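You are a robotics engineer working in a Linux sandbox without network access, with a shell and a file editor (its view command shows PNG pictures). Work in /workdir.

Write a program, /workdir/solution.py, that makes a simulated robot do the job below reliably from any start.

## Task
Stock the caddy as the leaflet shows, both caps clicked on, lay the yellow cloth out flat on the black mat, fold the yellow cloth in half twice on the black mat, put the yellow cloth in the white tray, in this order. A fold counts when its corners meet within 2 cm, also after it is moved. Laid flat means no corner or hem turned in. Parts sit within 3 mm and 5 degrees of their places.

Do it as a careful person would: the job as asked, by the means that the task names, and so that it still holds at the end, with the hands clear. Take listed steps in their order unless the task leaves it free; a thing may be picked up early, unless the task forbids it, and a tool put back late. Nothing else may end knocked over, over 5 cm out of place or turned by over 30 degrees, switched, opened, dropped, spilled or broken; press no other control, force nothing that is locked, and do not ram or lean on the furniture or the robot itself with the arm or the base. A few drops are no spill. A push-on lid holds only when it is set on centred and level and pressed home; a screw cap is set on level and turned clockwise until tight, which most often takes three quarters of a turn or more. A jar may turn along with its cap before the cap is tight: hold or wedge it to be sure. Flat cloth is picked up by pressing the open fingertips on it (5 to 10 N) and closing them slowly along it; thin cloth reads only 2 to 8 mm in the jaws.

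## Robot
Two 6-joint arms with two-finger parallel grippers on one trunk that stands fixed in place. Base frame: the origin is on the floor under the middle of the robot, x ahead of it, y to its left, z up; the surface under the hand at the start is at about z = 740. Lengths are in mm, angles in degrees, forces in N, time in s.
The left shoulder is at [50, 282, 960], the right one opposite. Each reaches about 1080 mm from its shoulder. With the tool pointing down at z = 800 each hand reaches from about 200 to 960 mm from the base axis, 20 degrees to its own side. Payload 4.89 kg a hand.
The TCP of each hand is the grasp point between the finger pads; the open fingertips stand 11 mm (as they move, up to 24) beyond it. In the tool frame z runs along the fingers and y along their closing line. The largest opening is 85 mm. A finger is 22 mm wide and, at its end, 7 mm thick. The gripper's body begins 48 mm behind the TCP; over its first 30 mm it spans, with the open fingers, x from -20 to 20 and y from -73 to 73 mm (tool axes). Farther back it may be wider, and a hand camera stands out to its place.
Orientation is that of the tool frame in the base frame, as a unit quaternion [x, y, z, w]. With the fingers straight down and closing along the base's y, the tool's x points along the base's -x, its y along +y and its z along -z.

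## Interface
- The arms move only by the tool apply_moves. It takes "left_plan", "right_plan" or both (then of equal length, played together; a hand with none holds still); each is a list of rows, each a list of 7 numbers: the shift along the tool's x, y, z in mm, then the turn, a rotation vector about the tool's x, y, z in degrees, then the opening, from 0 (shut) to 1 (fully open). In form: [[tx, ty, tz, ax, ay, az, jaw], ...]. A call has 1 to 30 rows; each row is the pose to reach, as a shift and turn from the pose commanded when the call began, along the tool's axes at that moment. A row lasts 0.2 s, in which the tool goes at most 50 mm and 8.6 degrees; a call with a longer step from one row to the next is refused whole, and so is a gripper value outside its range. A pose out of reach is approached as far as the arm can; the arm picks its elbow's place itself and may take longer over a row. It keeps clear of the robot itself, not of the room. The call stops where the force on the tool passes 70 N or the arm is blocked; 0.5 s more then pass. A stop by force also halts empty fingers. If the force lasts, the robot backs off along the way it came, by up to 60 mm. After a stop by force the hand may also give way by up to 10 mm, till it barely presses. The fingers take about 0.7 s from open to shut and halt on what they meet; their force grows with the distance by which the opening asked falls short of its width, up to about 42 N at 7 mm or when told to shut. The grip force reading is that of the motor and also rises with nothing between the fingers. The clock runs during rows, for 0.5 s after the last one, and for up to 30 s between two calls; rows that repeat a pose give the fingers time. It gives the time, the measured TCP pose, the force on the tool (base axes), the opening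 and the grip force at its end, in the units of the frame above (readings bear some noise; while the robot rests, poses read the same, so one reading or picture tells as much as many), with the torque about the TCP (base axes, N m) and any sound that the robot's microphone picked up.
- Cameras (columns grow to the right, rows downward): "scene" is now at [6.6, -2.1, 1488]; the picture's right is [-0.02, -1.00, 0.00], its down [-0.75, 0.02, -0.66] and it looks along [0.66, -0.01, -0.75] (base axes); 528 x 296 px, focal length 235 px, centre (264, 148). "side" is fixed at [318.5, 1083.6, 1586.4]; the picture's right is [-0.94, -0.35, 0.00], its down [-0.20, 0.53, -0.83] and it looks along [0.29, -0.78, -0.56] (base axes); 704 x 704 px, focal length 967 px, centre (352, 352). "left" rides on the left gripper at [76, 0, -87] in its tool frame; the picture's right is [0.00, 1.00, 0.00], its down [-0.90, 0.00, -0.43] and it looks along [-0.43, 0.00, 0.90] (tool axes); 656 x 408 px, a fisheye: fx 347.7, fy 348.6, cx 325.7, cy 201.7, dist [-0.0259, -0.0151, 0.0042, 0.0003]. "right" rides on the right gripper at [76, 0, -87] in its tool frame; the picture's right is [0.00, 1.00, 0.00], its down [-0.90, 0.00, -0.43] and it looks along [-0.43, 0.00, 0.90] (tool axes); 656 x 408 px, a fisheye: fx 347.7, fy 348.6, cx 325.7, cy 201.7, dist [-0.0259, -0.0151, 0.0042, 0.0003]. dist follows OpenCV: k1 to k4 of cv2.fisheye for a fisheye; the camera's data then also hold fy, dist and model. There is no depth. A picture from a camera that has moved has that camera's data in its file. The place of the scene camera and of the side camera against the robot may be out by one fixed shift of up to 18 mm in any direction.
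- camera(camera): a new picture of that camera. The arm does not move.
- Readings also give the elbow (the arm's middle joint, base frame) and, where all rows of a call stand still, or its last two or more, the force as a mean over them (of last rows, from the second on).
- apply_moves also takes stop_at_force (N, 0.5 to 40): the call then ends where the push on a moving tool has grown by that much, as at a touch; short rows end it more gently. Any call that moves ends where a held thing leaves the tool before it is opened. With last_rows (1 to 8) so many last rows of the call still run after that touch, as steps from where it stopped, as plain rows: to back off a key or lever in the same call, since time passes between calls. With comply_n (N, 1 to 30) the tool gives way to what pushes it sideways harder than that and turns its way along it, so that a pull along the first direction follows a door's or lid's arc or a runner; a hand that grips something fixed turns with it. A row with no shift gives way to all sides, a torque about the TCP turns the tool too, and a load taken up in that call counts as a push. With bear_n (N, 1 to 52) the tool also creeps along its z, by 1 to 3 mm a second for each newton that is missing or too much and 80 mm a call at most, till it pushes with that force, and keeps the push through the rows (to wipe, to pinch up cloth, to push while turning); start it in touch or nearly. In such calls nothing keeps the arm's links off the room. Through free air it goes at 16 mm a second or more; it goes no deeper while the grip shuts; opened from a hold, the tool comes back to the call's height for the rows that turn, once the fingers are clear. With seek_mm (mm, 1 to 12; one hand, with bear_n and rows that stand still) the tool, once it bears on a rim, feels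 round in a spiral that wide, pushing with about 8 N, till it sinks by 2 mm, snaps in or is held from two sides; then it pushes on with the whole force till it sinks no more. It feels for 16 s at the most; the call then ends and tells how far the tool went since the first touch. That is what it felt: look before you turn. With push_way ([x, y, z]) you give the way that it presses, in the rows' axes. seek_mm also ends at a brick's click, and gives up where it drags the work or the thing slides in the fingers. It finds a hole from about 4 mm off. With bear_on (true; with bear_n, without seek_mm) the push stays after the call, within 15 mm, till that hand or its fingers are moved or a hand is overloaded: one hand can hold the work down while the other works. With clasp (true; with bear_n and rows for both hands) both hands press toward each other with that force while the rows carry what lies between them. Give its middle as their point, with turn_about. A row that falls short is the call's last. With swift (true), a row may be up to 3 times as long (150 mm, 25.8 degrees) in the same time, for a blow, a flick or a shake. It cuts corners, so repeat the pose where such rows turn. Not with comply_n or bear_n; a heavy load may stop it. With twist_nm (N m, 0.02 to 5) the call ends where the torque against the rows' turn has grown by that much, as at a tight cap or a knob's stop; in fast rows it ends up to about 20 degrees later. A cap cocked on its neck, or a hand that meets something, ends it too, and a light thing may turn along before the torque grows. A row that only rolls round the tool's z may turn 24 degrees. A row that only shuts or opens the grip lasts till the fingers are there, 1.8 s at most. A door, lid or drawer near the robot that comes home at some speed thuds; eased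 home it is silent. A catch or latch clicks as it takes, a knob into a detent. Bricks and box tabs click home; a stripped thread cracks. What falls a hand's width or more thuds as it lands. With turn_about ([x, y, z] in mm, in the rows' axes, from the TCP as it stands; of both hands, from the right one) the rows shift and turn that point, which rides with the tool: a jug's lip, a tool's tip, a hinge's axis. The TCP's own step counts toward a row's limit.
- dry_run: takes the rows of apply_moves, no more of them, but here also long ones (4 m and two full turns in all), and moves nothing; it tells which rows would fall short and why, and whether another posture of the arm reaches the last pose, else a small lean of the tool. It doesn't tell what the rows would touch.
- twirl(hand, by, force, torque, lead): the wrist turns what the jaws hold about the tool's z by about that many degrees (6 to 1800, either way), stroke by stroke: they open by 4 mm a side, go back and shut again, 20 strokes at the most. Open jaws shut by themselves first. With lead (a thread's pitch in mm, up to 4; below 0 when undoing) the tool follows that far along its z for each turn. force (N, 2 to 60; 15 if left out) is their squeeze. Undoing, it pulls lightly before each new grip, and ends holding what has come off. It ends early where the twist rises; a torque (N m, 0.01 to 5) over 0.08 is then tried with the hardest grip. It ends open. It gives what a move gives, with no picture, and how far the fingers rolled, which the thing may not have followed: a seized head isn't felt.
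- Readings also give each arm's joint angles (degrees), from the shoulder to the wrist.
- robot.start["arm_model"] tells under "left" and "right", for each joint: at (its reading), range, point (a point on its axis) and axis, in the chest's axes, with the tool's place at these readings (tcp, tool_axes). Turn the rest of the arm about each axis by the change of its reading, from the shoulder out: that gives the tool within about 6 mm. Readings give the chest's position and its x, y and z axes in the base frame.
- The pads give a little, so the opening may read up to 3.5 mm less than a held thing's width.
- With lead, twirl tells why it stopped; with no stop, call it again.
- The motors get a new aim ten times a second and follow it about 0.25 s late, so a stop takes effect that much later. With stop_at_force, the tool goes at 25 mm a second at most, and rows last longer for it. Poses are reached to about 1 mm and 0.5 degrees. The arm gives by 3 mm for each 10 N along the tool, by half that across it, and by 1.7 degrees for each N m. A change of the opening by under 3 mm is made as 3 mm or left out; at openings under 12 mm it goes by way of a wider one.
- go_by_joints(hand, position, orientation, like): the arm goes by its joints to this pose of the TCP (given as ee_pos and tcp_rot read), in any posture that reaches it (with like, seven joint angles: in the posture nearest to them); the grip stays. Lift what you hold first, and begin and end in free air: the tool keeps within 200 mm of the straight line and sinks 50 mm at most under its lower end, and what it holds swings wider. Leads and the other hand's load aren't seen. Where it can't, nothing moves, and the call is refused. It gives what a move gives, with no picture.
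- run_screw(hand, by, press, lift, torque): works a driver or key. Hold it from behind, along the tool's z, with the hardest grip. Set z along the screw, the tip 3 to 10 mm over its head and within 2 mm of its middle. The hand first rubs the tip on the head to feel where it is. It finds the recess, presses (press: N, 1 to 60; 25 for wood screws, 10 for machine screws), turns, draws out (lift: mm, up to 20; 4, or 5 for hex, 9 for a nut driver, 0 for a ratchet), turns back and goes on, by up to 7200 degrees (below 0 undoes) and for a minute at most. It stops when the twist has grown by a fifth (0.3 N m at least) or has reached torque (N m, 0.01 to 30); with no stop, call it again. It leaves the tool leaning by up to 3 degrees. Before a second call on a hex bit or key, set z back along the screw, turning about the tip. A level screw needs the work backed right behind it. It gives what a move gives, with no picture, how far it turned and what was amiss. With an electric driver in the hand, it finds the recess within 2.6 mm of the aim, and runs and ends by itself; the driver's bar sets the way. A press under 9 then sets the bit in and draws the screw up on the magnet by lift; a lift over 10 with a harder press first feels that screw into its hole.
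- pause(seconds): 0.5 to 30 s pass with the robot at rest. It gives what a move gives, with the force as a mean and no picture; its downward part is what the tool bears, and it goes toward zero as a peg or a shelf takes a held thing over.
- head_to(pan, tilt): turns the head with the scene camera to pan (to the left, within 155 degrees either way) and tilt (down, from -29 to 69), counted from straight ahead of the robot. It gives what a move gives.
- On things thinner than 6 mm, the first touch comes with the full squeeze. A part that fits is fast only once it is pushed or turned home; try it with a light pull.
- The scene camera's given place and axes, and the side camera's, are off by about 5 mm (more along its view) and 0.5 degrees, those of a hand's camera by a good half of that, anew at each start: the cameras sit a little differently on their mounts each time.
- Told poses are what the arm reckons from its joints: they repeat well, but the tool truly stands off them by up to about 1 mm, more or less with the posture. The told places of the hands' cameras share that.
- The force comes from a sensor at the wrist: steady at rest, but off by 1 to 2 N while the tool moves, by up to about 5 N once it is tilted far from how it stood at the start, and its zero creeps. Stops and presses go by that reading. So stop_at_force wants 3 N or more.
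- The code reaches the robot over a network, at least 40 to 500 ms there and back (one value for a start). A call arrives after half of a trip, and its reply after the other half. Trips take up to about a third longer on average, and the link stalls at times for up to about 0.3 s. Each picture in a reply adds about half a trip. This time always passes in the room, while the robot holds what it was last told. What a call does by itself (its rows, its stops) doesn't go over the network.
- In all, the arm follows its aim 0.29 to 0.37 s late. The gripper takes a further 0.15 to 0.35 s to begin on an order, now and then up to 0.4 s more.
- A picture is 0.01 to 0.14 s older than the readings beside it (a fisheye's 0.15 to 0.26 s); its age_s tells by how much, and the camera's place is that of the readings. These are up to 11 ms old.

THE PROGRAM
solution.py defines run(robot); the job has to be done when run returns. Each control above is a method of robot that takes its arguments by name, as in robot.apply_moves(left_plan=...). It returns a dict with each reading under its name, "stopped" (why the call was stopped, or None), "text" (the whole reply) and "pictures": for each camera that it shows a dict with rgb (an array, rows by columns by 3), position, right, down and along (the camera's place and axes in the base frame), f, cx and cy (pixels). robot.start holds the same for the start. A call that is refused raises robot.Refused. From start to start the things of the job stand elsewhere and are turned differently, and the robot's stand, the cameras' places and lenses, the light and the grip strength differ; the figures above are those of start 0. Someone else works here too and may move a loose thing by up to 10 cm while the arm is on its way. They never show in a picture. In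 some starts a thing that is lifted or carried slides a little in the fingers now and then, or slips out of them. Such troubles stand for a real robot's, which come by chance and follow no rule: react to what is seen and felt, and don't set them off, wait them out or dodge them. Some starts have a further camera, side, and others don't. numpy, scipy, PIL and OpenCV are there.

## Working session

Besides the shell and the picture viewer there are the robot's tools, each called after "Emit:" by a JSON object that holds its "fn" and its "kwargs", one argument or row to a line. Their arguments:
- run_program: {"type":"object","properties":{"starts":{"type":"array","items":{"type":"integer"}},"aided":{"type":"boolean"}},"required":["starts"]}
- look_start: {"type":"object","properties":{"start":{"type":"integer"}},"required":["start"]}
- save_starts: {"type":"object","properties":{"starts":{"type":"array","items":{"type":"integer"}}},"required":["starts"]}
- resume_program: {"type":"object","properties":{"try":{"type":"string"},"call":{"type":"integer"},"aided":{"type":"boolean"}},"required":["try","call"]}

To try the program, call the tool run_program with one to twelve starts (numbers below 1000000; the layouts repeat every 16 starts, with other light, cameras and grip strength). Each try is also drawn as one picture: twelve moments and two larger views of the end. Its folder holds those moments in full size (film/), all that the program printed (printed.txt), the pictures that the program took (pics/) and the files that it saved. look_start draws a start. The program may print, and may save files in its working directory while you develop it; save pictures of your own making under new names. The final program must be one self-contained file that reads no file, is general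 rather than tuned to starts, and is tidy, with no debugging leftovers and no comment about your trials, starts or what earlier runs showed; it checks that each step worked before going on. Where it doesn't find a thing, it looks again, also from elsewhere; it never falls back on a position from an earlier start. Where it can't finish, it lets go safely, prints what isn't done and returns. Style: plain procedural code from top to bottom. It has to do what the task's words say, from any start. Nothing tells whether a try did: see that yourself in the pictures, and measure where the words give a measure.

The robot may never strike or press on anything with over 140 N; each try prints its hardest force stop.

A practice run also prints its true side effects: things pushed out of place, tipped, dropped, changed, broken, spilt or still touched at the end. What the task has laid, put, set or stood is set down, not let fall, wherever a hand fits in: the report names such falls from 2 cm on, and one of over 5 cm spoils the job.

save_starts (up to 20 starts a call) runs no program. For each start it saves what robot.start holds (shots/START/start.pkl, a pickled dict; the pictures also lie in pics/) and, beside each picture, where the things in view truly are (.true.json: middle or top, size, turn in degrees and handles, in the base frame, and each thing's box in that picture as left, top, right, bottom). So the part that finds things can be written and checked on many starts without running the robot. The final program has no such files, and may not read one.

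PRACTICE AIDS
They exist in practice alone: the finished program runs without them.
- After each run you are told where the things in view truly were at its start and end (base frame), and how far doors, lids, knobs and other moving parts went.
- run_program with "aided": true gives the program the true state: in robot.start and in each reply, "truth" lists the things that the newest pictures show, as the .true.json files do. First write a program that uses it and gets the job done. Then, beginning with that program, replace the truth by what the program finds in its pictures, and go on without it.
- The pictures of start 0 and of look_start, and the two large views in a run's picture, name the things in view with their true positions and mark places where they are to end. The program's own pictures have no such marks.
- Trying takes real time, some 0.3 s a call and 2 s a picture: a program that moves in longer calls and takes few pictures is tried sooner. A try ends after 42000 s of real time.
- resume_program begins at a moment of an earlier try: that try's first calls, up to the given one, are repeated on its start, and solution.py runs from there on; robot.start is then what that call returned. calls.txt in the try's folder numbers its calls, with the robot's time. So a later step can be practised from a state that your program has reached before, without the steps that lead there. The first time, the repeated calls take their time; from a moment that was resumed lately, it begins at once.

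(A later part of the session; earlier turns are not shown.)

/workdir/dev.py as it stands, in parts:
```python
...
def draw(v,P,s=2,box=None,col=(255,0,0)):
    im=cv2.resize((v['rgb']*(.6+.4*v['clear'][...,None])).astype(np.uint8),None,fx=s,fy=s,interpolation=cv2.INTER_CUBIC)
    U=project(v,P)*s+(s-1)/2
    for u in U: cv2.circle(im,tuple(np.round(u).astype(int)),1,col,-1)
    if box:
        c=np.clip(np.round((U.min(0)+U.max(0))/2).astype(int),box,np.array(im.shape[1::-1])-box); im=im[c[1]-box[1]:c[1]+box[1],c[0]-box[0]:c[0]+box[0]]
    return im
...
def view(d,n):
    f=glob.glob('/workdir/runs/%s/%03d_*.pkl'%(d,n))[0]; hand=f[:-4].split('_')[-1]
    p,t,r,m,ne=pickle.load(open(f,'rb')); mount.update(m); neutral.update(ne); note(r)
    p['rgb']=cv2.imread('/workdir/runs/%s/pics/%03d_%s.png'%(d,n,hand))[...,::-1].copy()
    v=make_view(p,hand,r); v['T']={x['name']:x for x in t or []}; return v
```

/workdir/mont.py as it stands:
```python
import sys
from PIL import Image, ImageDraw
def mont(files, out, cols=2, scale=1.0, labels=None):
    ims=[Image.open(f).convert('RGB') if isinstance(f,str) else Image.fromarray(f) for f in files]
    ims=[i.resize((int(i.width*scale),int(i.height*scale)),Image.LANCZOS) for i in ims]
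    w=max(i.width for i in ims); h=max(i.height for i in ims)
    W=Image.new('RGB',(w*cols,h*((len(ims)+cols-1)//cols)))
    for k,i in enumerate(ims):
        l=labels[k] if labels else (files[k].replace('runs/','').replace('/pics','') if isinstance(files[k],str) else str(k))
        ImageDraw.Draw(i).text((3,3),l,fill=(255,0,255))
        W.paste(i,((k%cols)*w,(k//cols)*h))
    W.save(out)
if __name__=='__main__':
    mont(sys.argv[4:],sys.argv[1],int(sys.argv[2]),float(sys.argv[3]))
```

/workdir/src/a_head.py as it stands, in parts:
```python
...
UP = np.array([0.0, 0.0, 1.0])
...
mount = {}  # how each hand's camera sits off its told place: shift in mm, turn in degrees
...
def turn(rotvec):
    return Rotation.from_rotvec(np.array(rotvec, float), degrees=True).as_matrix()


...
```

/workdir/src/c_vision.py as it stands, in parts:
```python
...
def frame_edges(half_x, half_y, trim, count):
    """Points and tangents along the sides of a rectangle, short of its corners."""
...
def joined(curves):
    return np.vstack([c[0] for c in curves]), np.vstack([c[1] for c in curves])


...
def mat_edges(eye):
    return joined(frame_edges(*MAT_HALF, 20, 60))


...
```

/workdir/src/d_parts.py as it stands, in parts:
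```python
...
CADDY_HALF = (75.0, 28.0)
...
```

```bash
cd /workdir && cat src/c_vision.py src/d_parts.py
```

```text
# ---------------------------------------------------------------- pictures

def make_view(picture, hand, readings):
    view = dict(picture, hand=hand)
    view["axes"] = np.array([picture["right"], picture["down"], picture["along"]], float)
    view["smooth"] = cv2.GaussianBlur(picture["rgb"].astype(np.float32), (0, 0), 0.8)
    view["tones"] = tones(view["smooth"])
    view["relief"] = tones(view["smooth"] + 20) * np.float32([1.6, 2.0, 1.0])
    place, axes = pose(hand, readings)
    half, end = readings[hand + "_width"] / 2, tip(readings[hand + "_width"])
    clear = np.ones(picture["rgb"].shape[:2], np.float32)
    for side in (-1, 1):
        pad = [(x, half + y, end + z) for x in (-12, 12) for y in (-1, 9) for z in (1, -45)]
        link = [(x, half + y, end + z) for x in (-15, 15) for y, z in ((0, -36), (9, -22), (30, -40), (36, -62), (0, -62))]
        for corners in (pad, link):
            pixels = project(view, place + (np.array(corners) * [1, side, 1]) @ axes.T)
            cv2.fillConvexPoly(clear, cv2.convexHull(np.round(pixels).astype(np.int32)), 0)
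    clear[:3] = clear[-25:] = clear[:, :3] = clear[:, -3:] = 0
    view["clear"] = clear
    return view


def look(robot, hand):
    return make_view(robot.camera(camera=hand)["pictures"][hand], hand, now)


def look_from(robot, hand, place, yaw, pitch=0.0):
    """Put the hand's camera at this place and take a picture."""
    axes = down(yaw, pitch)
    go(robot, hand, place - axes @ CAMERA, axes, settle=2)
    return look(robot, hand)


def look_both_ways(robot, hand, spot, z):
    """Two opposite views of one spot, which between them show how the camera sits on the hand."""
    yaws = middle_yaw(hand, spot) + np.array([-85, 85])
    if lean_and_yaw(hand, *pose(hand))[3] > yaws.mean():
        yaws = yaws[::-1]
    return [look_from(robot, hand, at(spot[:2] - CAMERA[0] * toward(yaw), z), yaw) for yaw in yaws]


def project(view, points, offset=None):
    """The pixels at which points of the base frame show."""
    offset = mount[view["hand"]] if offset is None else offset
    d = (points - np.asarray(view["position"])) @ (turn(offset[3:]) @ view["axes"]).T + offset[:3]
    r = np.maximum(np.hypot(d[..., 0], d[..., 1]), 1e-9)
    angle = np.minimum(np.arctan2(r, d[..., 2]), 1.5)
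    if view.get("model") == "fisheye":
        bent = angle * np.polyval([*view["dist"][::-1], 1], angle ** 2)
    else:
        bent = np.tan(angle)
    return d[..., :2] * (bent / r)[..., None] * [view["f"], view.get("fy", view["f"])] + [view["cx"], view["cy"]]


def sample(image, pixels):
    """Values of an image at pixels of any array shape; zero outside."""
    flat = np.asarray(pixels, np.float32).reshape(-1, 2)
    block = np.pad(flat, ((0, 256 - len(flat) % 256), (0, 0))).reshape(-1, 256, 2)
    values = cv2.remap(image, block, None, cv2.INTER_LINEAR).reshape(-1, *image.shape[2:])
    return values[:len(flat)].reshape(*pixels.shape[:-1], *image.shape[2:])


def plan_grid(low, high, step):
    """Plan positions, indexed by x and y."""
    return np.stack(np.meshgrid(*(np.arange(a, b, step) for a, b in zip(low, high)), indexing="ij"), -1).astype(float)


def tones(rgb):
    """Warmth, greenness and lightness, on a log scale so that light and colour cast only add to them."""
    r, g, b = np.moveaxis(np.log(rgb + 8), -1, 0)
    return np.stack([r - b, g - (r + b) / 2, g], -1)


def balance(views):
    """Take the black mat, the dark area in front of the robot, as the camera's neutral colour."""
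    spots = at(plan_grid((420, -200), (840, 220), 8), MAT)
    seen = np.vstack([sample(v["tones"], project(v, spots))[shown(v, spots) > 0.99] for v in views])
    dark = seen[:, 2] < np.percentile(seen[:, 2], 20) + 0.25
    neutral[views[0]["hand"]] = np.median(seen[dark], 0)


COLOURS = {  # for warmth, greenness and lightness: the edges (none, full) of each colour
    "teal": ([(-0.1, -0.3)], [(0.14, 0.24)], [(-0.1, 0.3)]),
    "blue": ([(-0.06, -0.18)], [(0.2, 0.14)], []),
    "white": ([(0.42, 0.28), (-0.12, -0.03)], [(0.15, 0.09)], [(0.25, 0.5)]),
    "bristle": ([(0.42, 0.28), (-0.02, 0.07)], [(0.15, 0.09)], [(0.7, 0.45)]),
    "brown": ([(0.62, 0.76), (1.25, 1.1)], [(-0.08, 0.0), (0.22, 0.15)], []),
    "red": ([(0.3, 0.55)], [(-0.03, -0.14)], []),
    "green": ([(-0.35, -0.2), (0.4, 0.25)], [(0.07, 0.16)], []),
    "black": ([(0.35, 0.2), (-0.3, -0.15)], [(0.18, 0.1)], [(0.55, 0.35)]),
    "wood": ([(0.33, 0.45), (0.85, 0.72)], [(0.02, 0.05), (0.16, 0.12)], []),
    "yellow": ([(0.7, 1.0)], [(0.12, 0.24)], []),
}


def colour_at(view, colour, points):
    """How much each point shows this colour, from 0 to 1."""
    if colour not in view:
        tone = view["tones"] - neutral[view["hand"]]
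        share = view["clear"].copy()
        for k, limits in enumerate(COLOURS[colour]):
            for none, full in limits:
                share *= ramp(tone[..., k], none, full)
        view[colour] = share
    return sample(view[colour], project(view, points))


def shown(view, points):
    return colour_at(view, "clear", points)


def edge_pixels(view, points, tangents):
    pixels = project(view, points)
    return pixels, unit(project(view, points + 0.1 * tangents) - pixels)[..., ::-1] * [1, -1]


def edge_support(view, points, tangents):
    """How clearly the picture has edges along these points, summed over their last axis."""
    pixels, normals = edge_pixels(view, points, tangents)
    across, along = (length(sample(view["relief"], pixels + 1.3 * d) - sample(view["relief"], pixels - 1.3 * d))
                     for d in (normals, normals[..., ::-1] * [1, -1]))
    return (np.tanh(np.maximum(across - 1.5 * along, 0) / 0.2) * shown(view, points)).sum(-1)


def nearest_edges(view, points, tangents, reach):
    """For each point of a model's edges: the strongest edge across it, the edge's normal, and whether there is one."""
    pixels, normals = edge_pixels(view, points, tangents)
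    steps = np.arange(-reach - 1.25, reach + 1.3, 0.125)
    line = sample(view["relief"], pixels[:, None] + steps[:, None] * normals[:, None])
    contrast = length(line[:, 16:] - line[:, :-16])
    peak = np.zeros(contrast.shape, bool)
    peak[:, 1:-1] = (contrast[:, 1:-1] >= contrast[:, 2:]) & (contrast[:, 1:-1] >= contrast[:, :-2])
    merit = contrast * peak * (1 - 0.3 * (steps[8:-8] / (reach + 2)) ** 2)
    found = pixels + steps[8:-8][merit.argmax(1), None] * normals
    in_view = shown(view, points) > 0.5
    return found, normals, in_view & (merit.max(1) > 0.06), in_view


def fit_edges(views, edges_of, place, axes, slack, reaches=(6, 4, 2.5, 1.5), calibrate=False):
    """Move a model till its edges lie on those in the views.

    slack: how far it may shift (mm) and turn (degrees) along and about its own axes.
    Gives the place, the axes and the share of its edges that were met. With calibrate, the camera's mount is fitted too.
    """
    hand = views[0]["hand"]
    x = np.r_[np.zeros(6), mount[hand] if calibrate else []]
    prior = np.r_[slack, [3, 3, 4, 0.3, 0.3, 0.3] if calibrate else []]

    def moved(x):
        return place + axes @ x[:3], axes @ turn(x[3:6])

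    def misses(x):
        p, a = moved(x)
        offset = x[6:] if calibrate else None
        return np.concatenate([((project(view, p + points @ a.T, offset) - found) * normals).sum(1)
                               for view, points, found, normals in matches])

    for reach in reaches:
        p, a = moved(x)
        matches, count = [], 0
        for view in views:
            points, tangents = edges_of((view["position"] - p) @ a)
            found, normals, good, in_view = nearest_edges(view, p + points @ a.T, tangents @ a.T, reach)
            matches.append((view, points[good], found[good], normals[good]))
            count += in_view.sum()
        scale = reach / 3

        def costs(x):
            miss = misses(x)
            return np.r_[np.sign(miss) * np.sqrt(np.log1p((miss / scale) ** 2)), x / prior]

        x = least_squares(costs, x, x_scale=prior, max_nfev=12).x
        if calibrate:
            mount[hand] = x[6:]
    return (*moved(x), (np.abs(misses(x)) < 0.8).sum() / max(count, 20))


def ring(centre, radius, count=40):
    out = at(toward(np.arange(count) * 360 / count), 0)
    return centre + radius * out, np.cross(UP, out)


def frame_edges(half_x, half_y, trim, count):
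    """Points and tangents along the sides of a rectangle, short of its corners."""
    corners = np.array([[1, 1, 0], [-1, 1, 0], [-1, -1, 0], [1, -1, 0]]) * [half_x, half_y, 0]
    sides = []
    for a, b in zip(corners, np.roll(corners, -1, 0)):
        along = unit(b - a)
        sides.append((np.linspace(a + trim * along, b - trim * along, count), np.tile(along, (count, 1))))
    return sides


def joined(curves):
    return np.vstack([c[0] for c in curves]), np.vstack([c[1] for c in curves])


def match_plan(views, colour, z, low, high, pattern, radius, yaws, step):
    """The best place, yaw and score for a flat pattern of one colour at height z.

    pattern gives, for positions in the thing's own frame, 1 where the colour belongs, -1 where it doesn't, else 0.
    """
    grid = plan_grid(low, high, step)
    seen = sum(shown(view, at(grid, z)) for view in views)
    image = (2 * sum(colour_at(view, colour, at(grid, z)) for view in views) - seen) / np.maximum(seen, 1)
    reach = step * np.ceil(radius / step)
    around = plan_grid((-reach, -reach), (reach + 1, reach + 1), step)
    best = None, 0.0, -1.0
    for yaw in yaws:
        kernel = pattern(around @ turn(UP * yaw)[:2, :2]).astype(np.float32)
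        kernel /= np.where(kernel > 0, 2 * (kernel > 0).sum(), 2 * (kernel < 0).sum())
        score = cv2.filter2D(image, -1, kernel, borderType=cv2.BORDER_CONSTANT)
        if score.max() > best[2]:
            best = grid[np.unravel_index(score.argmax(), score.shape)], yaw, score.max()
    return best


def outside_box(xy, half_x, half_y):
    """How far positions lie outside a rectangle; negative inside."""
    return np.maximum(np.abs(xy[..., 0]) - half_x, np.abs(xy[..., 1]) - half_y)


# ---------------------------------------------------------------- the mat

MAT_HALF = (225.0, 245.0)


def mat_edges(eye):
    return joined(frame_edges(*MAT_HALF, 20, 60))


def mat_pattern(xy):
    out = outside_box(xy, *MAT_HALF)
    return np.where((out > -40) & (out < 15), -np.sign(out), 0)


def find_mat(robot, hand):
    """Find the mat with this hand's camera and calibrate that on it. Gives its middle and axes."""
    side, views = SIDE[hand], []
    for place, yaw, pitch in (((610, 130 * side, 1150), -90 * side, 12), ((520, 0, 1150), 0, 5),
                              ((680, 0, 1150), 0, 15), ((560, -80 * side, 1150), -90 * side, 12)):
        views.append(look_from(robot, hand, place, yaw, pitch))
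        if len(views) == 2:
            balance(views)
        if len(views) >= 2:
            middle, yaw, score = match_plan(views, "black", MAT, (200, -500), (1100, 500), mat_pattern, 360, range(-30, 31, 2), 5)
            if score > 0.3:
                break
    else:
        raise Stuck("the black mat was not found")
    slack = [10, 10, 0.05, 0.05, 0.05, 3]
    *mat, met = fit_edges(views, mat_edges, at(middle, MAT), turn(UP * yaw), slack, (9, 6, 4, 2.5, 1.5), True)
    views += look_both_ways(robot, hand, on_mat(mat, -185, 205 * side), 980)
    *mat, met = fit_edges(views, mat_edges, *mat, slack, (6, 4, 2.5, 1.5), True)
    trace("mat", hand, score, mat[0], heading(mat[1][:, 0]), met, mount[hand], neutral[hand])
    return mat


def on_mat(mat, x, y):
    return (mat[0] + mat[1] @ [x, y, 0])[:2]


# ---------------------------------------------------------------- finding the caddy and its parts

CADDY_HALF = (75.0, 28.0)
CADDY_TOP = 772.5
HOLE_DEPTH = 26.0
HOLES = {"spray": (-47.0, 17.8), "brush": (2.0, 13.3), "tube": (47.0, 10.3)}  # place along the caddy, radius
PARTS_AREA = (280, 40), (960, 620)

# profile: (height, radius) from the foot up; rings: the circles that show as edges; bands: (height, colours);
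# grip: height of the TCP over the foot; width: what the jaws read there.
PARTS = {
    "spray": dict(profile=[(0, 16.2), (1, 17), (75, 17), (80, 13.5), (80.1, 10.5), (91.5, 10.5), (92, 6.7), (103, 6.7)],
                  rings=[(0.5, 16.8), (75, 17), (80, 13.5), (80.1, 10.5), (91.5, 10.5), (103, 6.7)],
                  bands=[(8, "blue"), (25, "blue"), (73, "blue"), (77, "blue"), (87, "white")], crown="white",
                  grip=70.0, width=34.0),
    "brush": dict(profile=[(0, 11.7), (1, 12.5), (51.5, 12.5), (52, 11), (64, 11), (85, 13.5), (93, 9.3)],
                  rings=[(0.5, 12.3), (52, 11), (64, 11), (85, 13.5), (93, 9.3)],
                  bands=[(10, "brown"), (35, "brown"), (74, "bristle"), (85, "bristle")], crown="bristle",
                  grip=58.0, width=25.0),
    "tube": dict(profile=[(0, 8.7), (1, 9.5), (64.8, 9.5), (66, 8.3), (66.1, 7), (72, 6.5)],
                 rings=[(0.5, 9.3), (66, 8.3)],
                 bands=[(8, "white"), (32, "white"), (58, "white")], crown="green",
                 grip=60.0, width=19.0),
    "white cap": dict(profile=[(0, 13.5), (28, 13.5)], rings=[(0, 13.5), (27.8, 13.3)],
                      bands=[(7, "white"), (22, "white")], crown="white", grip=29.0, width=27.0),
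    "red top": dict(profile=[(0, 12), (21, 12)], rings=[(0, 12), (20.8, 11.8)],
                    bands=[(5, "red"), (16, "red")], crown="red", grip=28.0, width=24.0),
}


def height_of(name):
    return PARTS[name]["profile"][-1][0]


def radius_of(name, z):
    return np.interp(z, *np.transpose(PARTS[name]["profile"]), left=0, right=0)


def fit_caddy(views, caddy, stocked, slack, **options):
    rims = [ring(np.array([x, 0, 0]), r) for name, (x, r) in HOLES.items() if name not in stocked]
    *caddy, met = fit_edges(views, lambda eye: joined(rims + frame_edges(*CADDY_HALF, 3, 24)), *caddy, slack, **options)
    return caddy, met


def caddy_pattern(xy):
    out = outside_box(xy, *CADDY_HALF)
    in_hole = np.any([length(xy - [x, 0]) < r for x, r in HOLES.values()], 0)
    return np.where((out < 0) & ~in_hole, 1, np.where(out < 5, -1, 0))


def part_edges(name, eye, above=-1.0):
    """The edges of a part that show from an eye, in the part's own frame."""
    profile = PARTS[name]["profile"]
    curves = [ring(UP * z, r) for z, r in PARTS[name]["rings"]]
    for (z0, r0), (z1, r1) in zip(profile, profile[1:]):
        slope = (r1 - r0) / (z1 - z0)
        cosine = (r0 + slope * (eye[2] - z0)) / length(eye[:2])
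        if z1 - z0 > 7 and abs(cosine) < 0.95:
            for side in (-1, 1):
                out = at(toward(heading(eye) + side * np.degrees(np.arccos(cosine))), 0)
                line = np.linspace(out * r0 + UP * z0, out * r1 + UP * z1, int((z1 - z0) / 3) + 3)[1:-1]
                curves.append((line, np.tile(unit(out * slope + UP), (len(line), 1))))
    points, tangents = joined(curves)
    rays = points[:, None] + np.arange(1.0, 110, 1.5)[:, None] * unit(eye - points)[:, None]
    hidden = (length(rays[..., :2]) < radius_of(name, rays[..., 2]) - 0.15).any(1) | (points[:, 2] < above)
    return points[~hidden], tangents[~hidden]


def likeness(views, name, feet, axis, above=-1.0):
    """How well the part would explain the views with its foot at each of these places: about 0.5 to 1 where it is."""
    part, top = PARTS[name], height_of(name)
    total, weight = 0.0, 0.0
    for view in views:
        sight = unit(view["position"] - (feet + axis * top / 2))
        side = unit(np.cross(axis, sight))
        front = np.cross(side, axis)
        for z, colour in part["bands"]:
            if z > above:
                middle, r = feet + axis * z, radius_of(name, z)
                inner = np.stack([middle + r * (s * side + np.sqrt(1 - s * s) * front) for s in (-0.75, 0, 0.75)])
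                outer = np.stack([middle + s * (r + 4) * side for s in (-1, 1)])
                seen = shown(view, inner).mean(0)
                total += colour_at(view, colour, inner).mean(0) - 0.8 * seen * colour_at(view, colour, outer).mean(0)
                weight += seen
        r = radius_of(name, top)
        middle, beyond = feet + axis * (top - 2), np.cross(sight, side)
        inner = np.stack([middle + 0.7 * r * d for d in (side, -side, front, -front)])
        outer = middle + beyond * (7 + r * np.abs(sight @ axis))[:, None]
        seen = shown(view, inner).mean(0)
        total += 2 * (colour_at(view, part["crown"], inner).mean(0) - 0.6 * seen * colour_at(view, part["crown"], outer))
        weight += 2 * seen
    return total / np.maximum(weight, 0.45 * len(views) * (len(part["bands"]) + 2))


def fit_part(views, name, foot, axis, slack, above=-1.0):
    """Refine a part's foot and axis on its edges. slack: across and along it (mm), and its lean (degrees)."""
    across, along, lean = slack
    axes = swing(UP, axis + [1e-6, 0, 0])
    steps = [np.arange(-int(2 * s), int(2 * s) + 1) for s in (across, across, along)]
    feet = foot + np.stack(np.meshgrid(*steps), -1).reshape(-1, 3) @ axes.T
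    support = 0.0
    for view in views:
        points, tangents = part_edges(name, (view["position"] - foot) @ axes, above)
        support += edge_support(view, feet[:, None] + points @ axes.T, tangents @ axes.T)
    foot, axes, met = fit_edges(views, lambda eye: part_edges(name, eye, above), feet[np.argmax(support)], axes,
                                [across, across, along, lean, lean, 0.01], (3, 2, 1.5))
    return foot, axes[:, 2], met


def search_part(views, name, axes, area=PARTS_AREA, taken=()):
    """The best (score, foot, axis) for a part that stands or lies on the table along one of these axes."""
    spots = plan_grid(*area, 2.0).reshape(-1, 2)
    for other in taken:
        spots = spots[length(spots - other[:2]) > 20]
    top, colour = height_of(name), PARTS[name]["crown"]
    guesses, crowns_at = [], {}
    for axis in axes:
        z = round(TABLE + (PARTS[name]["width"] / 2 if abs(axis[2]) < 0.5 else 3 + (top - 6) * (axis[2] > 0)), 1)
        if z not in crowns_at:
            crowns_at[z] = at(spots[sum(colour_at(view, colour, at(spots, z)) for view in views) > 0.2 * len(views)], z)
            around = at(crowns_at[z][:, None, :2] + 30 * toward(np.arange(0, 360, 45)), TABLE)
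            ground = sum(colour_at(view, c, around).sum(1) for view in views for c in ("wood", "black"))
            crowns_at[z] = crowns_at[z][ground > 0.3 * sum(shown(view, around).sum(1) for view in views)]
        feet = crowns_at[z] - axis * (top - 3)
        scores = likeness(views, name, feet, axis)
        for _ in range(4):
            if len(feet):
                guesses.append((scores.max(), feet[scores.argmax()], axis))
                apart = length(feet - feet[scores.argmax()]) > 15
                feet, scores = feet[apart], scores[apart]
    best = 0.0, None, None
    for score, foot, axis in sorted(guesses, key=lambda guess: -guess[0])[:4]:
        foot, axis, met = fit_part(views, name, foot, axis, (2, 2, 4) if abs(axis[2]) < 0.5 else (3, 0.1, 0.01))
        if (score + met) / 2 > best[0]:
            best = (score + met) / 2, foot, axis
    return best
```

```bash
cd /workdir && cat src/e_caddy.py src/x_main.py src/z_debug.py dev.py
```

```text
# ---------------------------------------------------------------- stocking the caddy

CARRY = 866.0  # the height at which a carried part's foot, or a fingertip, clears all the others
HOSTS = {"white cap": ("spray", 80.0, 103.0), "red top": ("tube", 54.0, 72.0)}  # what it goes on, its seat and top
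FLAT_SLACK = [5, 5, 0.01, 0.01, 0.01, 3]


def seat_of(caddy, name):
    """Where the foot of a part belongs."""
    place, axes = caddy
    host, z, _ = HOSTS.get(name, (name, 0, 0))
    return place + axes @ [HOLES[host][0], 0, z - HOLE_DEPTH]


def survey(robot, mat, again=False):
    """Views of the table left of the mat; again takes them from other places."""
    spots = [(-40, 330, 90, 20), (90, 230, 0, 22), (-170, 250, 20, 22)] if again else [(-130, 410, 90, 25), (10, 230, 90, 6), (140, 410, 90, 25)]
    rise(robot, ["left"], 900)
    return [look_from(robot, "left", at(on_mat(mat, x, y), 1110), yaw, pitch) for x, y, yaw, pitch in spots]


def work_yaw(caddy):
    """The yaw for work at the caddy: the fingers across it and the camera at its emptier end."""
    middle = middle_yaw("left", caddy[0])
    return middle + np.clip(wrap(heading(-caddy[1][:, 0]) - middle), -165, 165)


def find_caddy(robot, mat, views, stocked, before=None):
    """The caddy's top middle and axes. If the views don't show it, more are taken and added to them."""
    yaws = np.arange(0, 360, 5) if before is None else heading(before[1][:, 0]) + np.arange(-85, 90, 5)
    for again in (False, True, None):
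        if views:
            middle, yaw, score = match_plan(views, "teal", CADDY_TOP, *PARTS_AREA, caddy_pattern, 90, yaws, 2.5)
            if score > 0.25:
                caddy, met = fit_caddy(views, (at(middle, CADDY_TOP), turn(UP * yaw)), stocked, [5, 5, 0.02, 0.5, 0.3, 3])
                trace("caddy", score, caddy[0], heading(caddy[1][:, 0]), met)
                if met > 0.35:
                    return before if before and length(caddy[0] - before[0]) < 3 else caddy
        if again is not None:
            views += survey(robot, mat, again or len(views) > 1)
    raise Stuck("the caddy was not found")


def calibrate_on_caddy(robot, caddy, views):
    views = look_both_ways(robot, "left", caddy[0], 965) + views[-1:]
    exact, met = fit_caddy(views, caddy, [], [5, 5, 0.02, 1, 0.6, 3], calibrate=True)
    trace("calibrated", exact[0], heading(exact[1][:, 0]), rotvec(swing(UP, exact[1][:, 2])), met, mount["left"])
    return exact


def obstacles(mat, caddy, stocked, loose):
    """What the hand has to keep off, as upright cylinders (x, y, radius, top)."""
    place, axes = caddy
    things = [(*(place + axes @ [x, y, 0])[:2], 12, CADDY_TOP + 3) for x in range(-65, 66, 13) for y in (-18, 18)]
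    things += [(*on_mat(mat, MAT_HALF[0] + 50 + 0.5 * z, y), 10, TABLE + z + 20) for y in range(0, 320, 20) for z in (0, 50, 100, 200)]
    for name, (foot, axis) in {**loose, **{name: (seat_of(caddy, name), UP) for name in stocked}}.items():
        for z in np.linspace(0, height_of(name), 9):
            x, y, level = foot + axis * z
            things.append((x, y, radius_of(name, z), level + 12 * (z < height_of(name) or axis[2] < 0.5)))
    return np.array(things)


def clearance(place, axes, opening, things):
    """The least room beside the hand as it comes down to this pose."""
    half, end = opening / 2, tip(opening)
    boxes = [(0, 11, half + 8, end), (0, 14, half + 17, end - 22), (0, 18, half + 32, end - 40), (0, 21, 70, -48),
             (0, 50, 70, -78), (76, 32, 35, -62)]  # middle and half size in x, half size in y, lowest z
    room = 40.0
    for middle, half_x, half_y, z in boxes:
        corner = place + axes @ [middle, 0, z]
        near = things[things[:, 3] > corner[2] - abs(axes[2, 0]) * half_x - 4]
        local = np.abs((near[:, :2] - corner[:2]) @ unit(axes[:2, :2].T).T)
        room = np.min(length(np.maximum(local - [half_x, half_y], 0)) - near[:, 2], initial=room)
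    return room


def grasp_yaw(place, opening, things, liked):
    yaws = middle_yaw("left", place) + np.arange(-160, 161, 5)
    middle = middle_yaw("left", place)
    liked = middle + wrap(liked - middle)
    return max(yaws, key=lambda yaw: min(clearance(place, down(yaw), opening, things), 20) - abs(yaw - liked) / 60)


def come_down(robot, place, free_to):
    """Go down to a place, feeling for anything in the way below the height free_to. True if it got there."""
    here = pose("left")[0]
    if here[2] > free_to + 10:
        go(robot, "left", place + (here - place) * max(free_to - place[2], 0) / (here[2] - place[2]))
    return go(robot, "left", place, step=5, settle=1, stop_at_force=4)


def pick_part(robot, name, foot, things, liked_yaw):
    """Take a standing part. Gives its foot and axis in the tool's frame, or None with the hand empty and raised."""
    part = PARTS[name]
    opening = part["width"] + 18
    axes = down(grasp_yaw(foot + UP * part["grip"], opening, things, liked_yaw))
    go(robot, "left", at(foot, CARRY + 20), axes, opening, settle=1)
    score, foot, _ = search_part([look(robot, "left")], name, [UP], (foot[:2] - 12, foot[:2] + 12))
    trace("hover", name, score, foot, foot is not None and clearance(foot + UP * part["grip"], axes, opening, things))
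    if score > 0.5:
        go(robot, "left", at(foot, CARRY + 20), axes)
        if come_down(robot, foot + UP * part["grip"], CARRY):
            view = look(robot, "left")
            there = likeness([view], name, foot[None], UP)[0]
            foot, _, met = fit_part([view], name, foot, UP, (1, 0.4, 0.3))
            trace("between", name, there, foot, met, pose("left")[0])
            if there > 0.3 and met > 0.3:
                if length((foot - pose("left")[0])[:2]) > 0.8:
                    go(robot, "left", at(foot, pose("left")[0][2]))
                jaws(robot, ["left"], 0)
                place, axes = pose("left")
                if holds(name) and rise(robot, ["left"], CARRY + part["grip"], ease=2) and holds(name):
                    return (foot - place) @ axes * [1, 0, 1], UP @ axes
    let_go(robot, name)
    return None


def holds(name):
    return abs(now["left_width"] - PARTS[name]["width"]) < 4 and asked["left"] == 0


def let_go(robot, name):
    if asked["left"] == 0:
        jaws(robot, ["left"], PARTS[name]["width"] + 16)
    place, axes = pose("left")
    go(robot, "left", place - axes[:, 2] * max(CARRY + 24 - place[2], 0), step=25)


def find_held(view, name, held):
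    """Where the part sits in the fingers now: its foot and axis in the tool's frame."""
    place, axes = pose("left")
    foot, axis, met = fit_part([view], name, place + axes @ held[0], axes @ held[1], (0.6, 0.6, 1.0))
    trace("held", name, (foot - place) @ axes, axis @ axes, met)
    return (foot - place) @ axes, axis @ axes


def pose_for(held, foot, axis, yaw):
    """The pose of the tool that brings a held part's foot to a place and its axis into a direction."""
    axes = swing(down(yaw) @ held[1], axis) @ down(yaw)
    return foot - axes @ held[0], axes


def sight_seat(view, caddy, stocked, name):
    """The caddy and the part's seat as this close view shows them, or None if the caddy isn't there."""
    caddy, met = fit_caddy([view], caddy, stocked, FLAT_SLACK, reaches=(4, 2.5, 1.5))
    seat = seat_of(caddy, name)
    trace("sight caddy", name, seat, met)
    if name in HOSTS:
        host, z, _ = HOSTS[name]
        foot, axis, met = fit_part([view], host, seat_of(caddy, host), caddy[1][:, 2], (1, 0.1, 0.1), HOLE_DEPTH + 1)
        seat = foot + axis * z
        trace("sight host", name, seat, met)
    return (caddy, seat) if met > 0.3 else None


def gap_to(seat, axis, held):
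    place, axes = pose("left")
    return (place + axes @ held[0] - seat) @ axis


def press_cap(robot, seat, axis, held):
    """Push a cap that has been set on till it clicks."""
    for _ in range(2):
        feel = {"seek_mm": 3} if gap_to(seat, axis, held) > 7 else {}
        play(robot, {"left": [(*pose("left"), 0)] * 12}, bear_n=48, **feel)
        trace("pressed", gap_to(seat, axis, held), now.get("heard"))
        if clicked():
            return True
    return False


def clicked():
    return any(sound in str(now.get("heard", "")) for sound in ("snap", "click"))


def put_in(robot, mat, caddy, stocked, name, held):
    """Bring the held part to its seat and push it home. Gives the caddy and whether the part is in."""
    mouth = HOSTS[name][2] - HOSTS[name][1] if name in HOSTS else HOLE_DEPTH
    nudges = [(0, 0), (0, 0), (0.9, 0), (-0.9, 0), (0, 0.9), (0, -0.9), (1.8, 0), (-1.8, 0)]
    seat, near = seat_of(caddy, name), False
    for _ in range(14):
        axis, yaw = caddy[1][:, 2], work_yaw(caddy)
        if near:
            go(robot, "left", *pose_for(held, seat + axis * (mouth + 5), axis, yaw), step=20, settle=2)
        else:
            go(robot, "left", *pose_for(held, seat + axis * (CARRY - seat[2]), axis, yaw), ease=2, settle=2)
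        if not holds(name) or not nudges:
            break
        view = look(robot, "left")
        held = find_held(view, name, held)
        sighted = sight_seat(view, caddy, stocked, name)
        if not sighted:
            rise(robot, ["left"], CARRY + held[0][2])
            caddy = find_caddy(robot, mat, [], stocked, caddy)
            seat, near = seat_of(caddy, name), False
            continue
        caddy, seat = sighted
        if not near:
            near = True
            continue
        aim = seat + pose("left")[1] @ [*nudges.pop(0), 0]
        go(robot, "left", *pose_for(held, aim + axis * (mouth + 3), axis, yaw), settle=1)
        place, axes = pose_for(held, aim, axis, yaw)
        depths = np.r_[mouth + np.arange(2, -3, -1.2), np.arange(mouth - 5, -4, -2.0)]
        trace("aim error", pose("left")[0] + pose("left")[1] @ held[0] - aim - axis * (mouth + 3))
        play(robot, {"left": [(place + axis * d, axes, 0) for d in depths]}, stop_at_force=7)
        gap = gap_to(seat, axis, held)
        trace("set", name, gap, now.get("heard"))
        if name in HOSTS:
            if clicked() or (gap < mouth - 4 and press_cap(robot, seat, axis, held)):
                return caddy, True
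        elif gap < mouth - 3:
            if gap > 2:
                play(robot, {"left": [(*pose("left"), 0)] * 12}, bear_n=20)
            if gap_to(seat, axis, held) < 3:
                return caddy, True
        shift(robot, "left", axis * max(mouth + 5 - gap_to(seat, axis, held), 0), step=10)
    return caddy, False


def stock_caddy(robot, mat):
    stocked, caddy = [], None
    for _ in range(14):
        if len(stocked) == len(PARTS):
            return caddy
        name = next(name for name in PARTS if name not in stocked)
        views = survey(robot, mat)
        first = caddy is None
        caddy = find_caddy(robot, mat, views, stocked, caddy)
        if first:
            caddy = calibrate_on_caddy(robot, caddy, views)
        loose = {}
        for other in PARTS:
            if other not in stocked:
                taken = [seat_of(caddy, host) for host in HOLES] + [foot for foot, _ in loose.values()]
                score, foot, axis = search_part(views, other, [UP], taken=taken)
                trace("part", other, score, foot)
                if score > 0.5:
                    loose[other] = foot, axis
        if name not in loose:
            raise Stuck("the %s was not found" % name)
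        foot, axis = loose.pop(name)
        held = pick_part(robot, name, foot, obstacles(mat, caddy, stocked, loose), work_yaw(caddy))
        if held:
            caddy, seated = put_in(robot, mat, caddy, stocked, name, held)
            if not seated and holds(name):
                raise Stuck("the %s would not go in" % name)
            let_go(robot, name)
            if seated:
                stocked.append(name)
    raise Stuck("the caddy is not stocked")


def run(robot):
    note(robot.start)
    for hand in HANDS:
        asked[hand], mount[hand] = FULL, np.zeros(6)
    try:
        park(robot, ["right"])
        mat = find_mat(robot, "left")
        caddy = stock_caddy(robot, mat)
        look_both_ways(robot, "left", caddy[0], 980)
        print("stocked")
    except Stuck as trouble:
        print("Not done:", trouble)


import pickle as _pk, time as _time, sys as _sys
np.set_printoptions(precision=2, suppress=True, linewidth=220)
_log = []
_n = [0]
def _w(*a):
    with open('log.txt', 'a') as f: f.write(' '.join('%.2f' % x if isinstance(x, (float, np.floating)) else str(x).replace('\n', '') for x in a) + '\n')
def trace(*a): _w('  #', *a)
def keep(name, obj): _pk.dump(obj, open(name + '.pkl', 'wb'))
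class _Spy:
    def __init__(self, robot): self.r = robot; self.start = robot.start; self.Refused = robot.Refused; self.T = {}
    def __getattr__(self, name):
        f = getattr(self.r, name)
        def call(**k):
            t0 = _time.time(); r = f(**k); _n[0] += 1
            fr = _sys._getframe(1); names = []
            while fr and fr.f_code.co_name != 'run': names.append(fr.f_code.co_name); fr = fr.f_back
            who = '/'.join([n for n in names if n not in ('play', 'go_all', 'go', 'look', 'look_from')][:2][::-1])
            if name == 'camera':
                p = r['pictures'][k['camera']]
                _pk.dump((dict(p, rgb=None), r.get('truth'), {a: b for a, b in now.items() if a not in ('pictures', 'arm_model')}, dict(mount), dict(neutral)), open('%03d_%s.pkl' % (_n[0], k['camera']), 'wb'))
                new = []
                for t in r.get('truth') or []:
                    if t['name'] == 'yellow cloth': v = (np.array(t['own_corners']).astype(int).tolist(), t['lies_open'], t['top_z'])
                    elif 'tilt' in t: v = ([int(x) for x in t['centre']], t['tilt'])
                    else: continue
                    if self.T.get(t['name']) != v: new.append((t['name'], *v))
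                    self.T[t['name']] = v
                _w(_n[0], 'CAM', k['camera'], who, *new)
            elif name != 'dry_run':
                hs = [h for h in HANDS if h + '_plan' in k] or HANDS
                _w(_n[0], who, len(k.get(hs[0] + '_plan', [])), 't%.0f' % r['time_s'], '%.0fs' % (_time.time() - t0),
                   *['%s %s F%s w%s g%.0f' % (h[0], r[h + '_ee_pos'], [round(x) for x in r[h + '_force']], r[h + '_width'], r[h + '_finger_force']) for h in hs],
                   (r['stopped'] or '')[11:75], r.get('heard', ''), *[a[:40] for a in r if 'approached' in a or 'meet' in a])
            return r
        return call
_run = run
def run(robot):
    t0 = _time.time()
    _run(_Spy(robot))
    _w('real time', _time.time() - t0)
import glob,pickle,sys
src=''.join(open(f).read() for f in sorted(glob.glob('/workdir/src/[a-x]_*.py')))
exec(compile(src,'sol','exec'))
np.set_printoptions(precision=2,suppress=True,linewidth=200)
from mont import mont
if 'pose' not in globals():
    def pose(h,r): return np.array(r[h+'_ee_pos'],float),Rotation.from_quat(r[h+'_tcp_rot']).as_matrix()
for h in HANDS: mount[h]=np.zeros(6)
def load(f,hand='left'):
    p,t,r=pickle.load(open(f,'rb'))[:3]; v=make_view(p,hand,r); v['T']={x['name']:x for x in t or []}; return v
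def draw(v,P,s=2,box=None,col=(255,0,0)):
    im=cv2.resize((v['rgb']*(.6+.4*v['clear'][...,None])).astype(np.uint8),None,fx=s,fy=s,interpolation=cv2.INTER_CUBIC)
    U=project(v,P)*s+(s-1)/2
    for u in U: cv2.circle(im,tuple(np.round(u).astype(int)),1,col,-1)
    if box:
        c=np.clip(np.round((U.min(0)+U.max(0))/2).astype(int),box,np.array(im.shape[1::-1])-box); im=im[c[1]-box[1]:c[1]+box[1],c[0]-box[0]:c[0]+box[0]]
    return im
def trace(*a): print(*a)
def keep(*a): pass
def view(d,n):
    f=glob.glob('/workdir/runs/%s/%03d_*.pkl'%(d,n))[0]; hand=f[:-4].split('_')[-1]
    p,t,r,m,ne=pickle.load(open(f,'rb')); mount.update(m); neutral.update(ne); note(r)
    p['rgb']=cv2.imread('/workdir/runs/%s/pics/%03d_%s.png'%(d,n,hand))[...,::-1].copy()
    v=make_view(p,hand,r); v['T']={x['name']:x for x in t or []}; return v
```

```bash
cd /workdir && head -60 runs/018_start24/log.txt | cut -c1-330; ls runs/018_start24/pics | head -20; ls runs
```

```text
1 park 8 t2 2s r [430.0, -439.4, 1000.0] F[0, 0, 0] w85.1 g0  
2 find_mat 15 t6 2s l [609.8, 73.6, 1049.0] F[0, 0, 1] w85.1 g0  
3 CAM left find_mat ('cleaning caddy', [664, 370, 758], 3) ('screen spray', [504, 373, 792], 0) ('dusting brush', [439, 490, 787], 0) ('swab tube', [437, 438, 773], 0) ('spray cap', [390, 396, 754], 0) ('swab tube top', [689, 496, 750], 0) ('yellow cloth', [[826, -211, 741], [935, -186, 741], [865, -206, 800], [724, -208, 741]],
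4 find_mat 15 t10 2s l [588.6, 0.3, 1056.6] F[0, 0, 0] w85.1 g0  
5 CAM left find_mat
6 find_mat/look_both_ways 13 t14 2s l [391.9, 290.0, 893.1] F[0, 0, 0] w85.1 g0  
7 CAM left find_mat/look_both_ways
8 find_mat/look_both_ways 23 t20 3s l [392.8, 290.1, 892.8] F[0, 0, 0] w85.1 g0  
9 CAM left find_mat/look_both_ways
  # mat left 0.75 [595.61 105.02 742.  ] 4.80 0.68 [-9.57  1.87 -6.34 -0.08  1.37 -0.22] [ 0.01 -0.02  3.88]
10 survey/rise 1 t21 1s l [393.7, 290.1, 899.6] F[-1, 0, 0] w85.1 g0  
11 stock_caddy/survey 8 t24 2s l [431.5, 535.3, 999.4] F[-1, 1, -2] w85.1 g0  
12 CAM left stock_caddy/survey
13 stock_caddy/survey 7 t26 2s l [585.5, 401.2, 1015.8] F[0, 0, -1] w85.1 g0  
14 CAM left stock_caddy/survey
15 stock_caddy/survey 7 t28 2s l [701.0, 557.1, 998.7] F[-1, 1, -1] w85.1 g0  
16 CAM left stock_caddy/survey
  # caddy 0.64 [658.42 368.47 772.5 ] -174.81 0.43
17 calibrate_on_caddy/look_both_ways 8 t32 2s l [658.6, 368.6, 878.1] F[0, 0, 0] w85.1 g0  
18 CAM left calibrate_on_caddy/look_both_ways ('leaflet', [951, 165, 873], 0)
19 calibrate_on_caddy/look_both_ways 23 t37 3s l [658.5, 368.6, 877.9] F[0, 0, 1] w85.1 g0  
20 CAM left calibrate_on_caddy/look_both_ways
  # calibrated [658.98 370.4  772.5 ] -174.48 [-4.66 -0.38  0.  ] 0.64 [-2.05  2.06  0.9   0.2  -0.01  0.07]
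  # part spray 0.75 [498.46 372.86 739.77]
  # part brush 0.62 [434.64 490.47 739.92]
  # part tube 0.86 [432.07 438.97 740.  ]
  # part white cap 0.91 [384.67 396.72 739.86]
  # part red top 0.83 [683.66 495.44 739.98]
21 stock_caddy/pick_part 12 t43 4s l [498.2, 372.4, 886.0] F[0, 0, 0] w52.4 g0  
22 CAM left stock_caddy/pick_part
  # hover spray 0.81 [502.96 377.97 740.06] 40.00
23 stock_caddy/pick_part 1 t45 1s l [503.0, 378.3, 886.0] F[0, 0, 0] w52.4 g0  
24 pick_part/come_down 1 t46 1s l [502.9, 378.2, 865.9] F[0, 0, 0] w52.4 g0  
25 pick_part/come_down 13 t49 2s l [502.8, 378.0, 809.8] F[0, 0, 0] w52.4 g0  
26 CAM left stock_caddy/pick_part
  # between spray 1.00 [503.06 377.88 739.9 ] 0.75 [502.8 378.  809.8]
27 pick_part/jaws 1 t51 1s l [502.8, 377.9, 809.9] F[0, 0, 0] w33.9 g21  
28 pick_part/rise 4 t52 2s l [502.5, 378.0, 936.2] F[0, 0, -1] w33.9 g21  
29 stock_caddy/put_in 8 t55 2s l [704.8, 386.6, 934.8] F[0, 0, -1] w33.9 g21  
30 CAM left stock_caddy/put_in ('screen spray', [706, 386, 916], 5)
  # held spray [ 0.22  1.21 68.71] [ 0.01  0.   -1.  ] 0.19
  # sight caddy spray [705.37 373.27 746.49] 0.08
31 find_caddy/survey 15 t59 4s l [432.1, 534.5, 1000.8] F[0, 0, -2] w33.9 g21  
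32 CAM left find_caddy/survey ('screen spray', [432, 528, 984], 25)
33 find_caddy/survey 7 t61 2s l [586.1, 401.5, 1016.7] F[0, 1, -1] w33.9 g21  
34 CAM left find_caddy/survey ('screen spray', [586, 401, 998], 6)
35 find_caddy/survey 7 t64 3s l [700.6, 558.3, 998.2] F[-1, 1, -2] w33.9 g21  
36 CAM left find_caddy/survey ('screen spray', [700, 552, 981], 25)
  # caddy 0.70 [659.25 369.79 772.51] -174.37 0.63
37 stock_caddy/put_in 16 t68 4s l [706.3, 386.8, 934.4] F[0, 1, -1] w33.9 g21  
38 CAM left stock_caddy/put_in ('screen spray', [707, 386, 916], 5)
  # held spray [ 0.74  2.62 69.09] [ 0.01  0.   -1.  ] 0.24
  # sight caddy spray [705.38 373.86 746.44] 0.10
39 find_caddy/survey 15 t72 4s l [432.5, 534.6, 999.7] F[0, 1, -2] w33.9 g21  
40 CAM left find_caddy/survey ('screen spray', [432, 528, 983], 25)
41 find_caddy/survey 7 t75 2s l [587.1, 403.4, 1015.3] F[0, 0, -2] w33.9 g21  
42 CAM left find_caddy/survey ('screen spray', [587, 402, 997], 6)
43 find_caddy/survey 7 t77 2s l [700.0, 557.2, 998.6] F[0, 1, -2] w33.9 g20  
44 CAM left find_caddy/survey ('screen spray', [700, 550, 982], 25)
  # caddy 0.69 [659.27 369.69 772.51] -174.49 0.68
000_left.json
000_left.png
000_right.json
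000_right.png
000_scene.json
000_scene.png
000_side.json
000_side.png
004_left.json
004_left.png
006_left.json
006_left.png
009_left.json
009_left.png
012_left.json
012_left.png
015_left.json
015_left.png
018_left.json
018_left.png
002_start0
003_start0
003_start2
004_start0
005_start0
006_start0
007_start0
008_start0
009_start0
010_start0
011_start0
012_start0
013_start0
014_start0
015_start0
016_start0
017_start17
017_start18
017_start19
017_start20
017_start21
017_start22
017_start24
017_start25
017_start27
017_start28
017_start30
017_start31
018_start0
018_start19
018_start24
```

View /workdir/start0/pics/000_side.png

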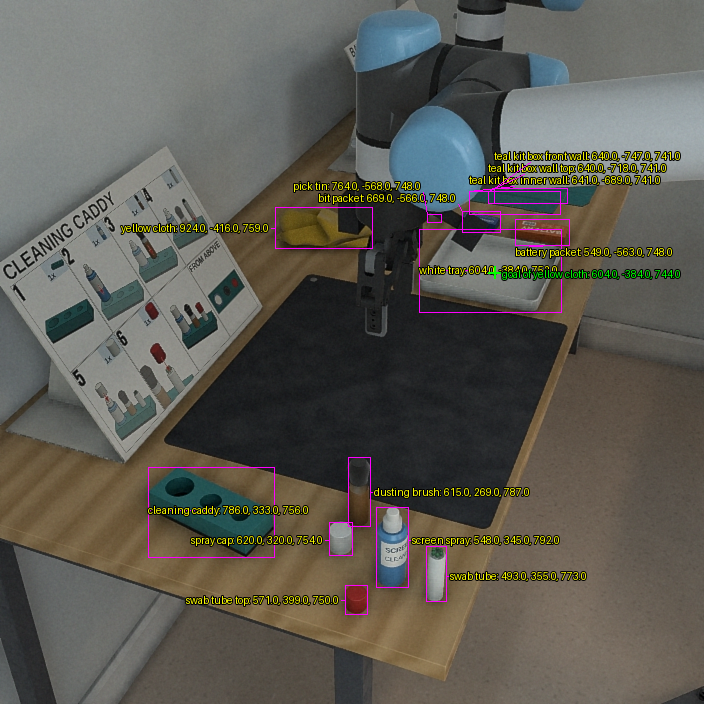

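```bash
cd /workdir && python3 - <<'E'
import re
s=open('dev.py').read()
s=s.replace("""    p['rgb']=cv2.imread('/workdir/runs/%s/pics/%03d_%s.png'%(d,n,hand))[...,::-1].copy()""","""    num=lambda g:int(g.split('/')[-1].split('_')[0])
    k=sorted(glob.glob('/workdir/runs/%s/[0-9]*_%s.pkl'%(d,hand)),key=num).index(f)
    ps=[g for g in sorted(glob.glob('/workdir/runs/%s/pics/*_%s.png'%(d,hand)),key=num) if num(g)>0]
    p['rgb']=cv2.imread(ps[k])[...,::-1].copy()""")
open('dev.py','w').write(s)
E
ls runs/018_start24/pics/*_left.png | wc -l; ls runs/018_start24/*_left.pkl | wc -l; head -14 runs/018_start24/calls.txt | cut -c1-200
cat > t9.py <<'E'
from dev import *
d='018_start24'
V=[view(d,n) for n in (3,5,7,9,18,20)]
T={}
for v in V: T.update(v['T'])
print({k:v for k,v in T.items() if 'mat' in k or 'caddy' in k})
mount['left']=np.zeros(6)
m=[v for k,v in T.items() if 'mat' in k][0]
E
python3 t9.py; cat mont.py
```

```text
68
67
1 2.5 s apply_moves
2 6.2 s apply_moves
3 6.4 s camera
4 10.3 s apply_moves
5 10.5 s camera
6 14.2 s apply_moves
7 14.4 s camera
8 19.9 s apply_moves
9 20.0 s camera
10 21.3 s apply_moves
11 23.6 s apply_moves
12 23.8 s camera
13 26.1 s apply_moves
14 26.3 s camera
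{'cleaning caddy': {'name': 'cleaning caddy', 'centre': [664.0, 370.0, 758.0], 'size': [150.0, 56.0, 32.0], 'yaw': -174.0, 'tilt': 3, 'foot_top_z': [740.0, 775.0]}, 'black mat': {'name': 'black mat', 'top': [595.0, 105.0, 742.0], 'size': [490.0, 450.0], 'yaw': -84.0}}
import sys
from PIL import Image, ImageDraw
def mont(files, out, cols=2, scale=1.0, labels=None):
    ims=[Image.open(f).convert('RGB') if isinstance(f,str) else Image.fromarray(f) for f in files]
    ims=[i.resize((int(i.width*scale),int(i.height*scale)),Image.LANCZOS) for i in ims]
    w=max(i.width for i in ims); h=max(i.height for i in ims)
    W=Image.new('RGB',(w*cols,h*((len(ims)+cols-1)//cols)))
    for k,i in enumerate(ims):
        l=labels[k] if labels else (files[k].replace('runs/','').replace('/pics','') if isinstance(files[k],str) else str(k))
        ImageDraw.Draw(i).text((3,3),l,fill=(255,0,255))
        W.paste(i,((k%cols)*w,(k//cols)*h))
    W.save(out)
if __name__=='__main__':
    mont(sys.argv[4:],sys.argv[1],int(sys.argv[2]),float(sys.argv[3]))
```

```bash
cd /workdir && cat > t9.py <<'E'
from dev import *
d='018_start24'
V=[view(d,n) for n in (3,5,7,9,18,20)]
mount['left']=np.zeros(6)
P=mat_edges(0)[0]@turn(UP*5.6).T+[595,105,742]
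C=joined(frame_edges(*CADDY_HALF,3,24))[0]@turn(UP*-174).T+[664,370.7,774]
mont([draw(v,np.vstack([P,C]),1) for v in V],'v/a.png',2)
E
python3 t9.py
```

```text
(no output)
```

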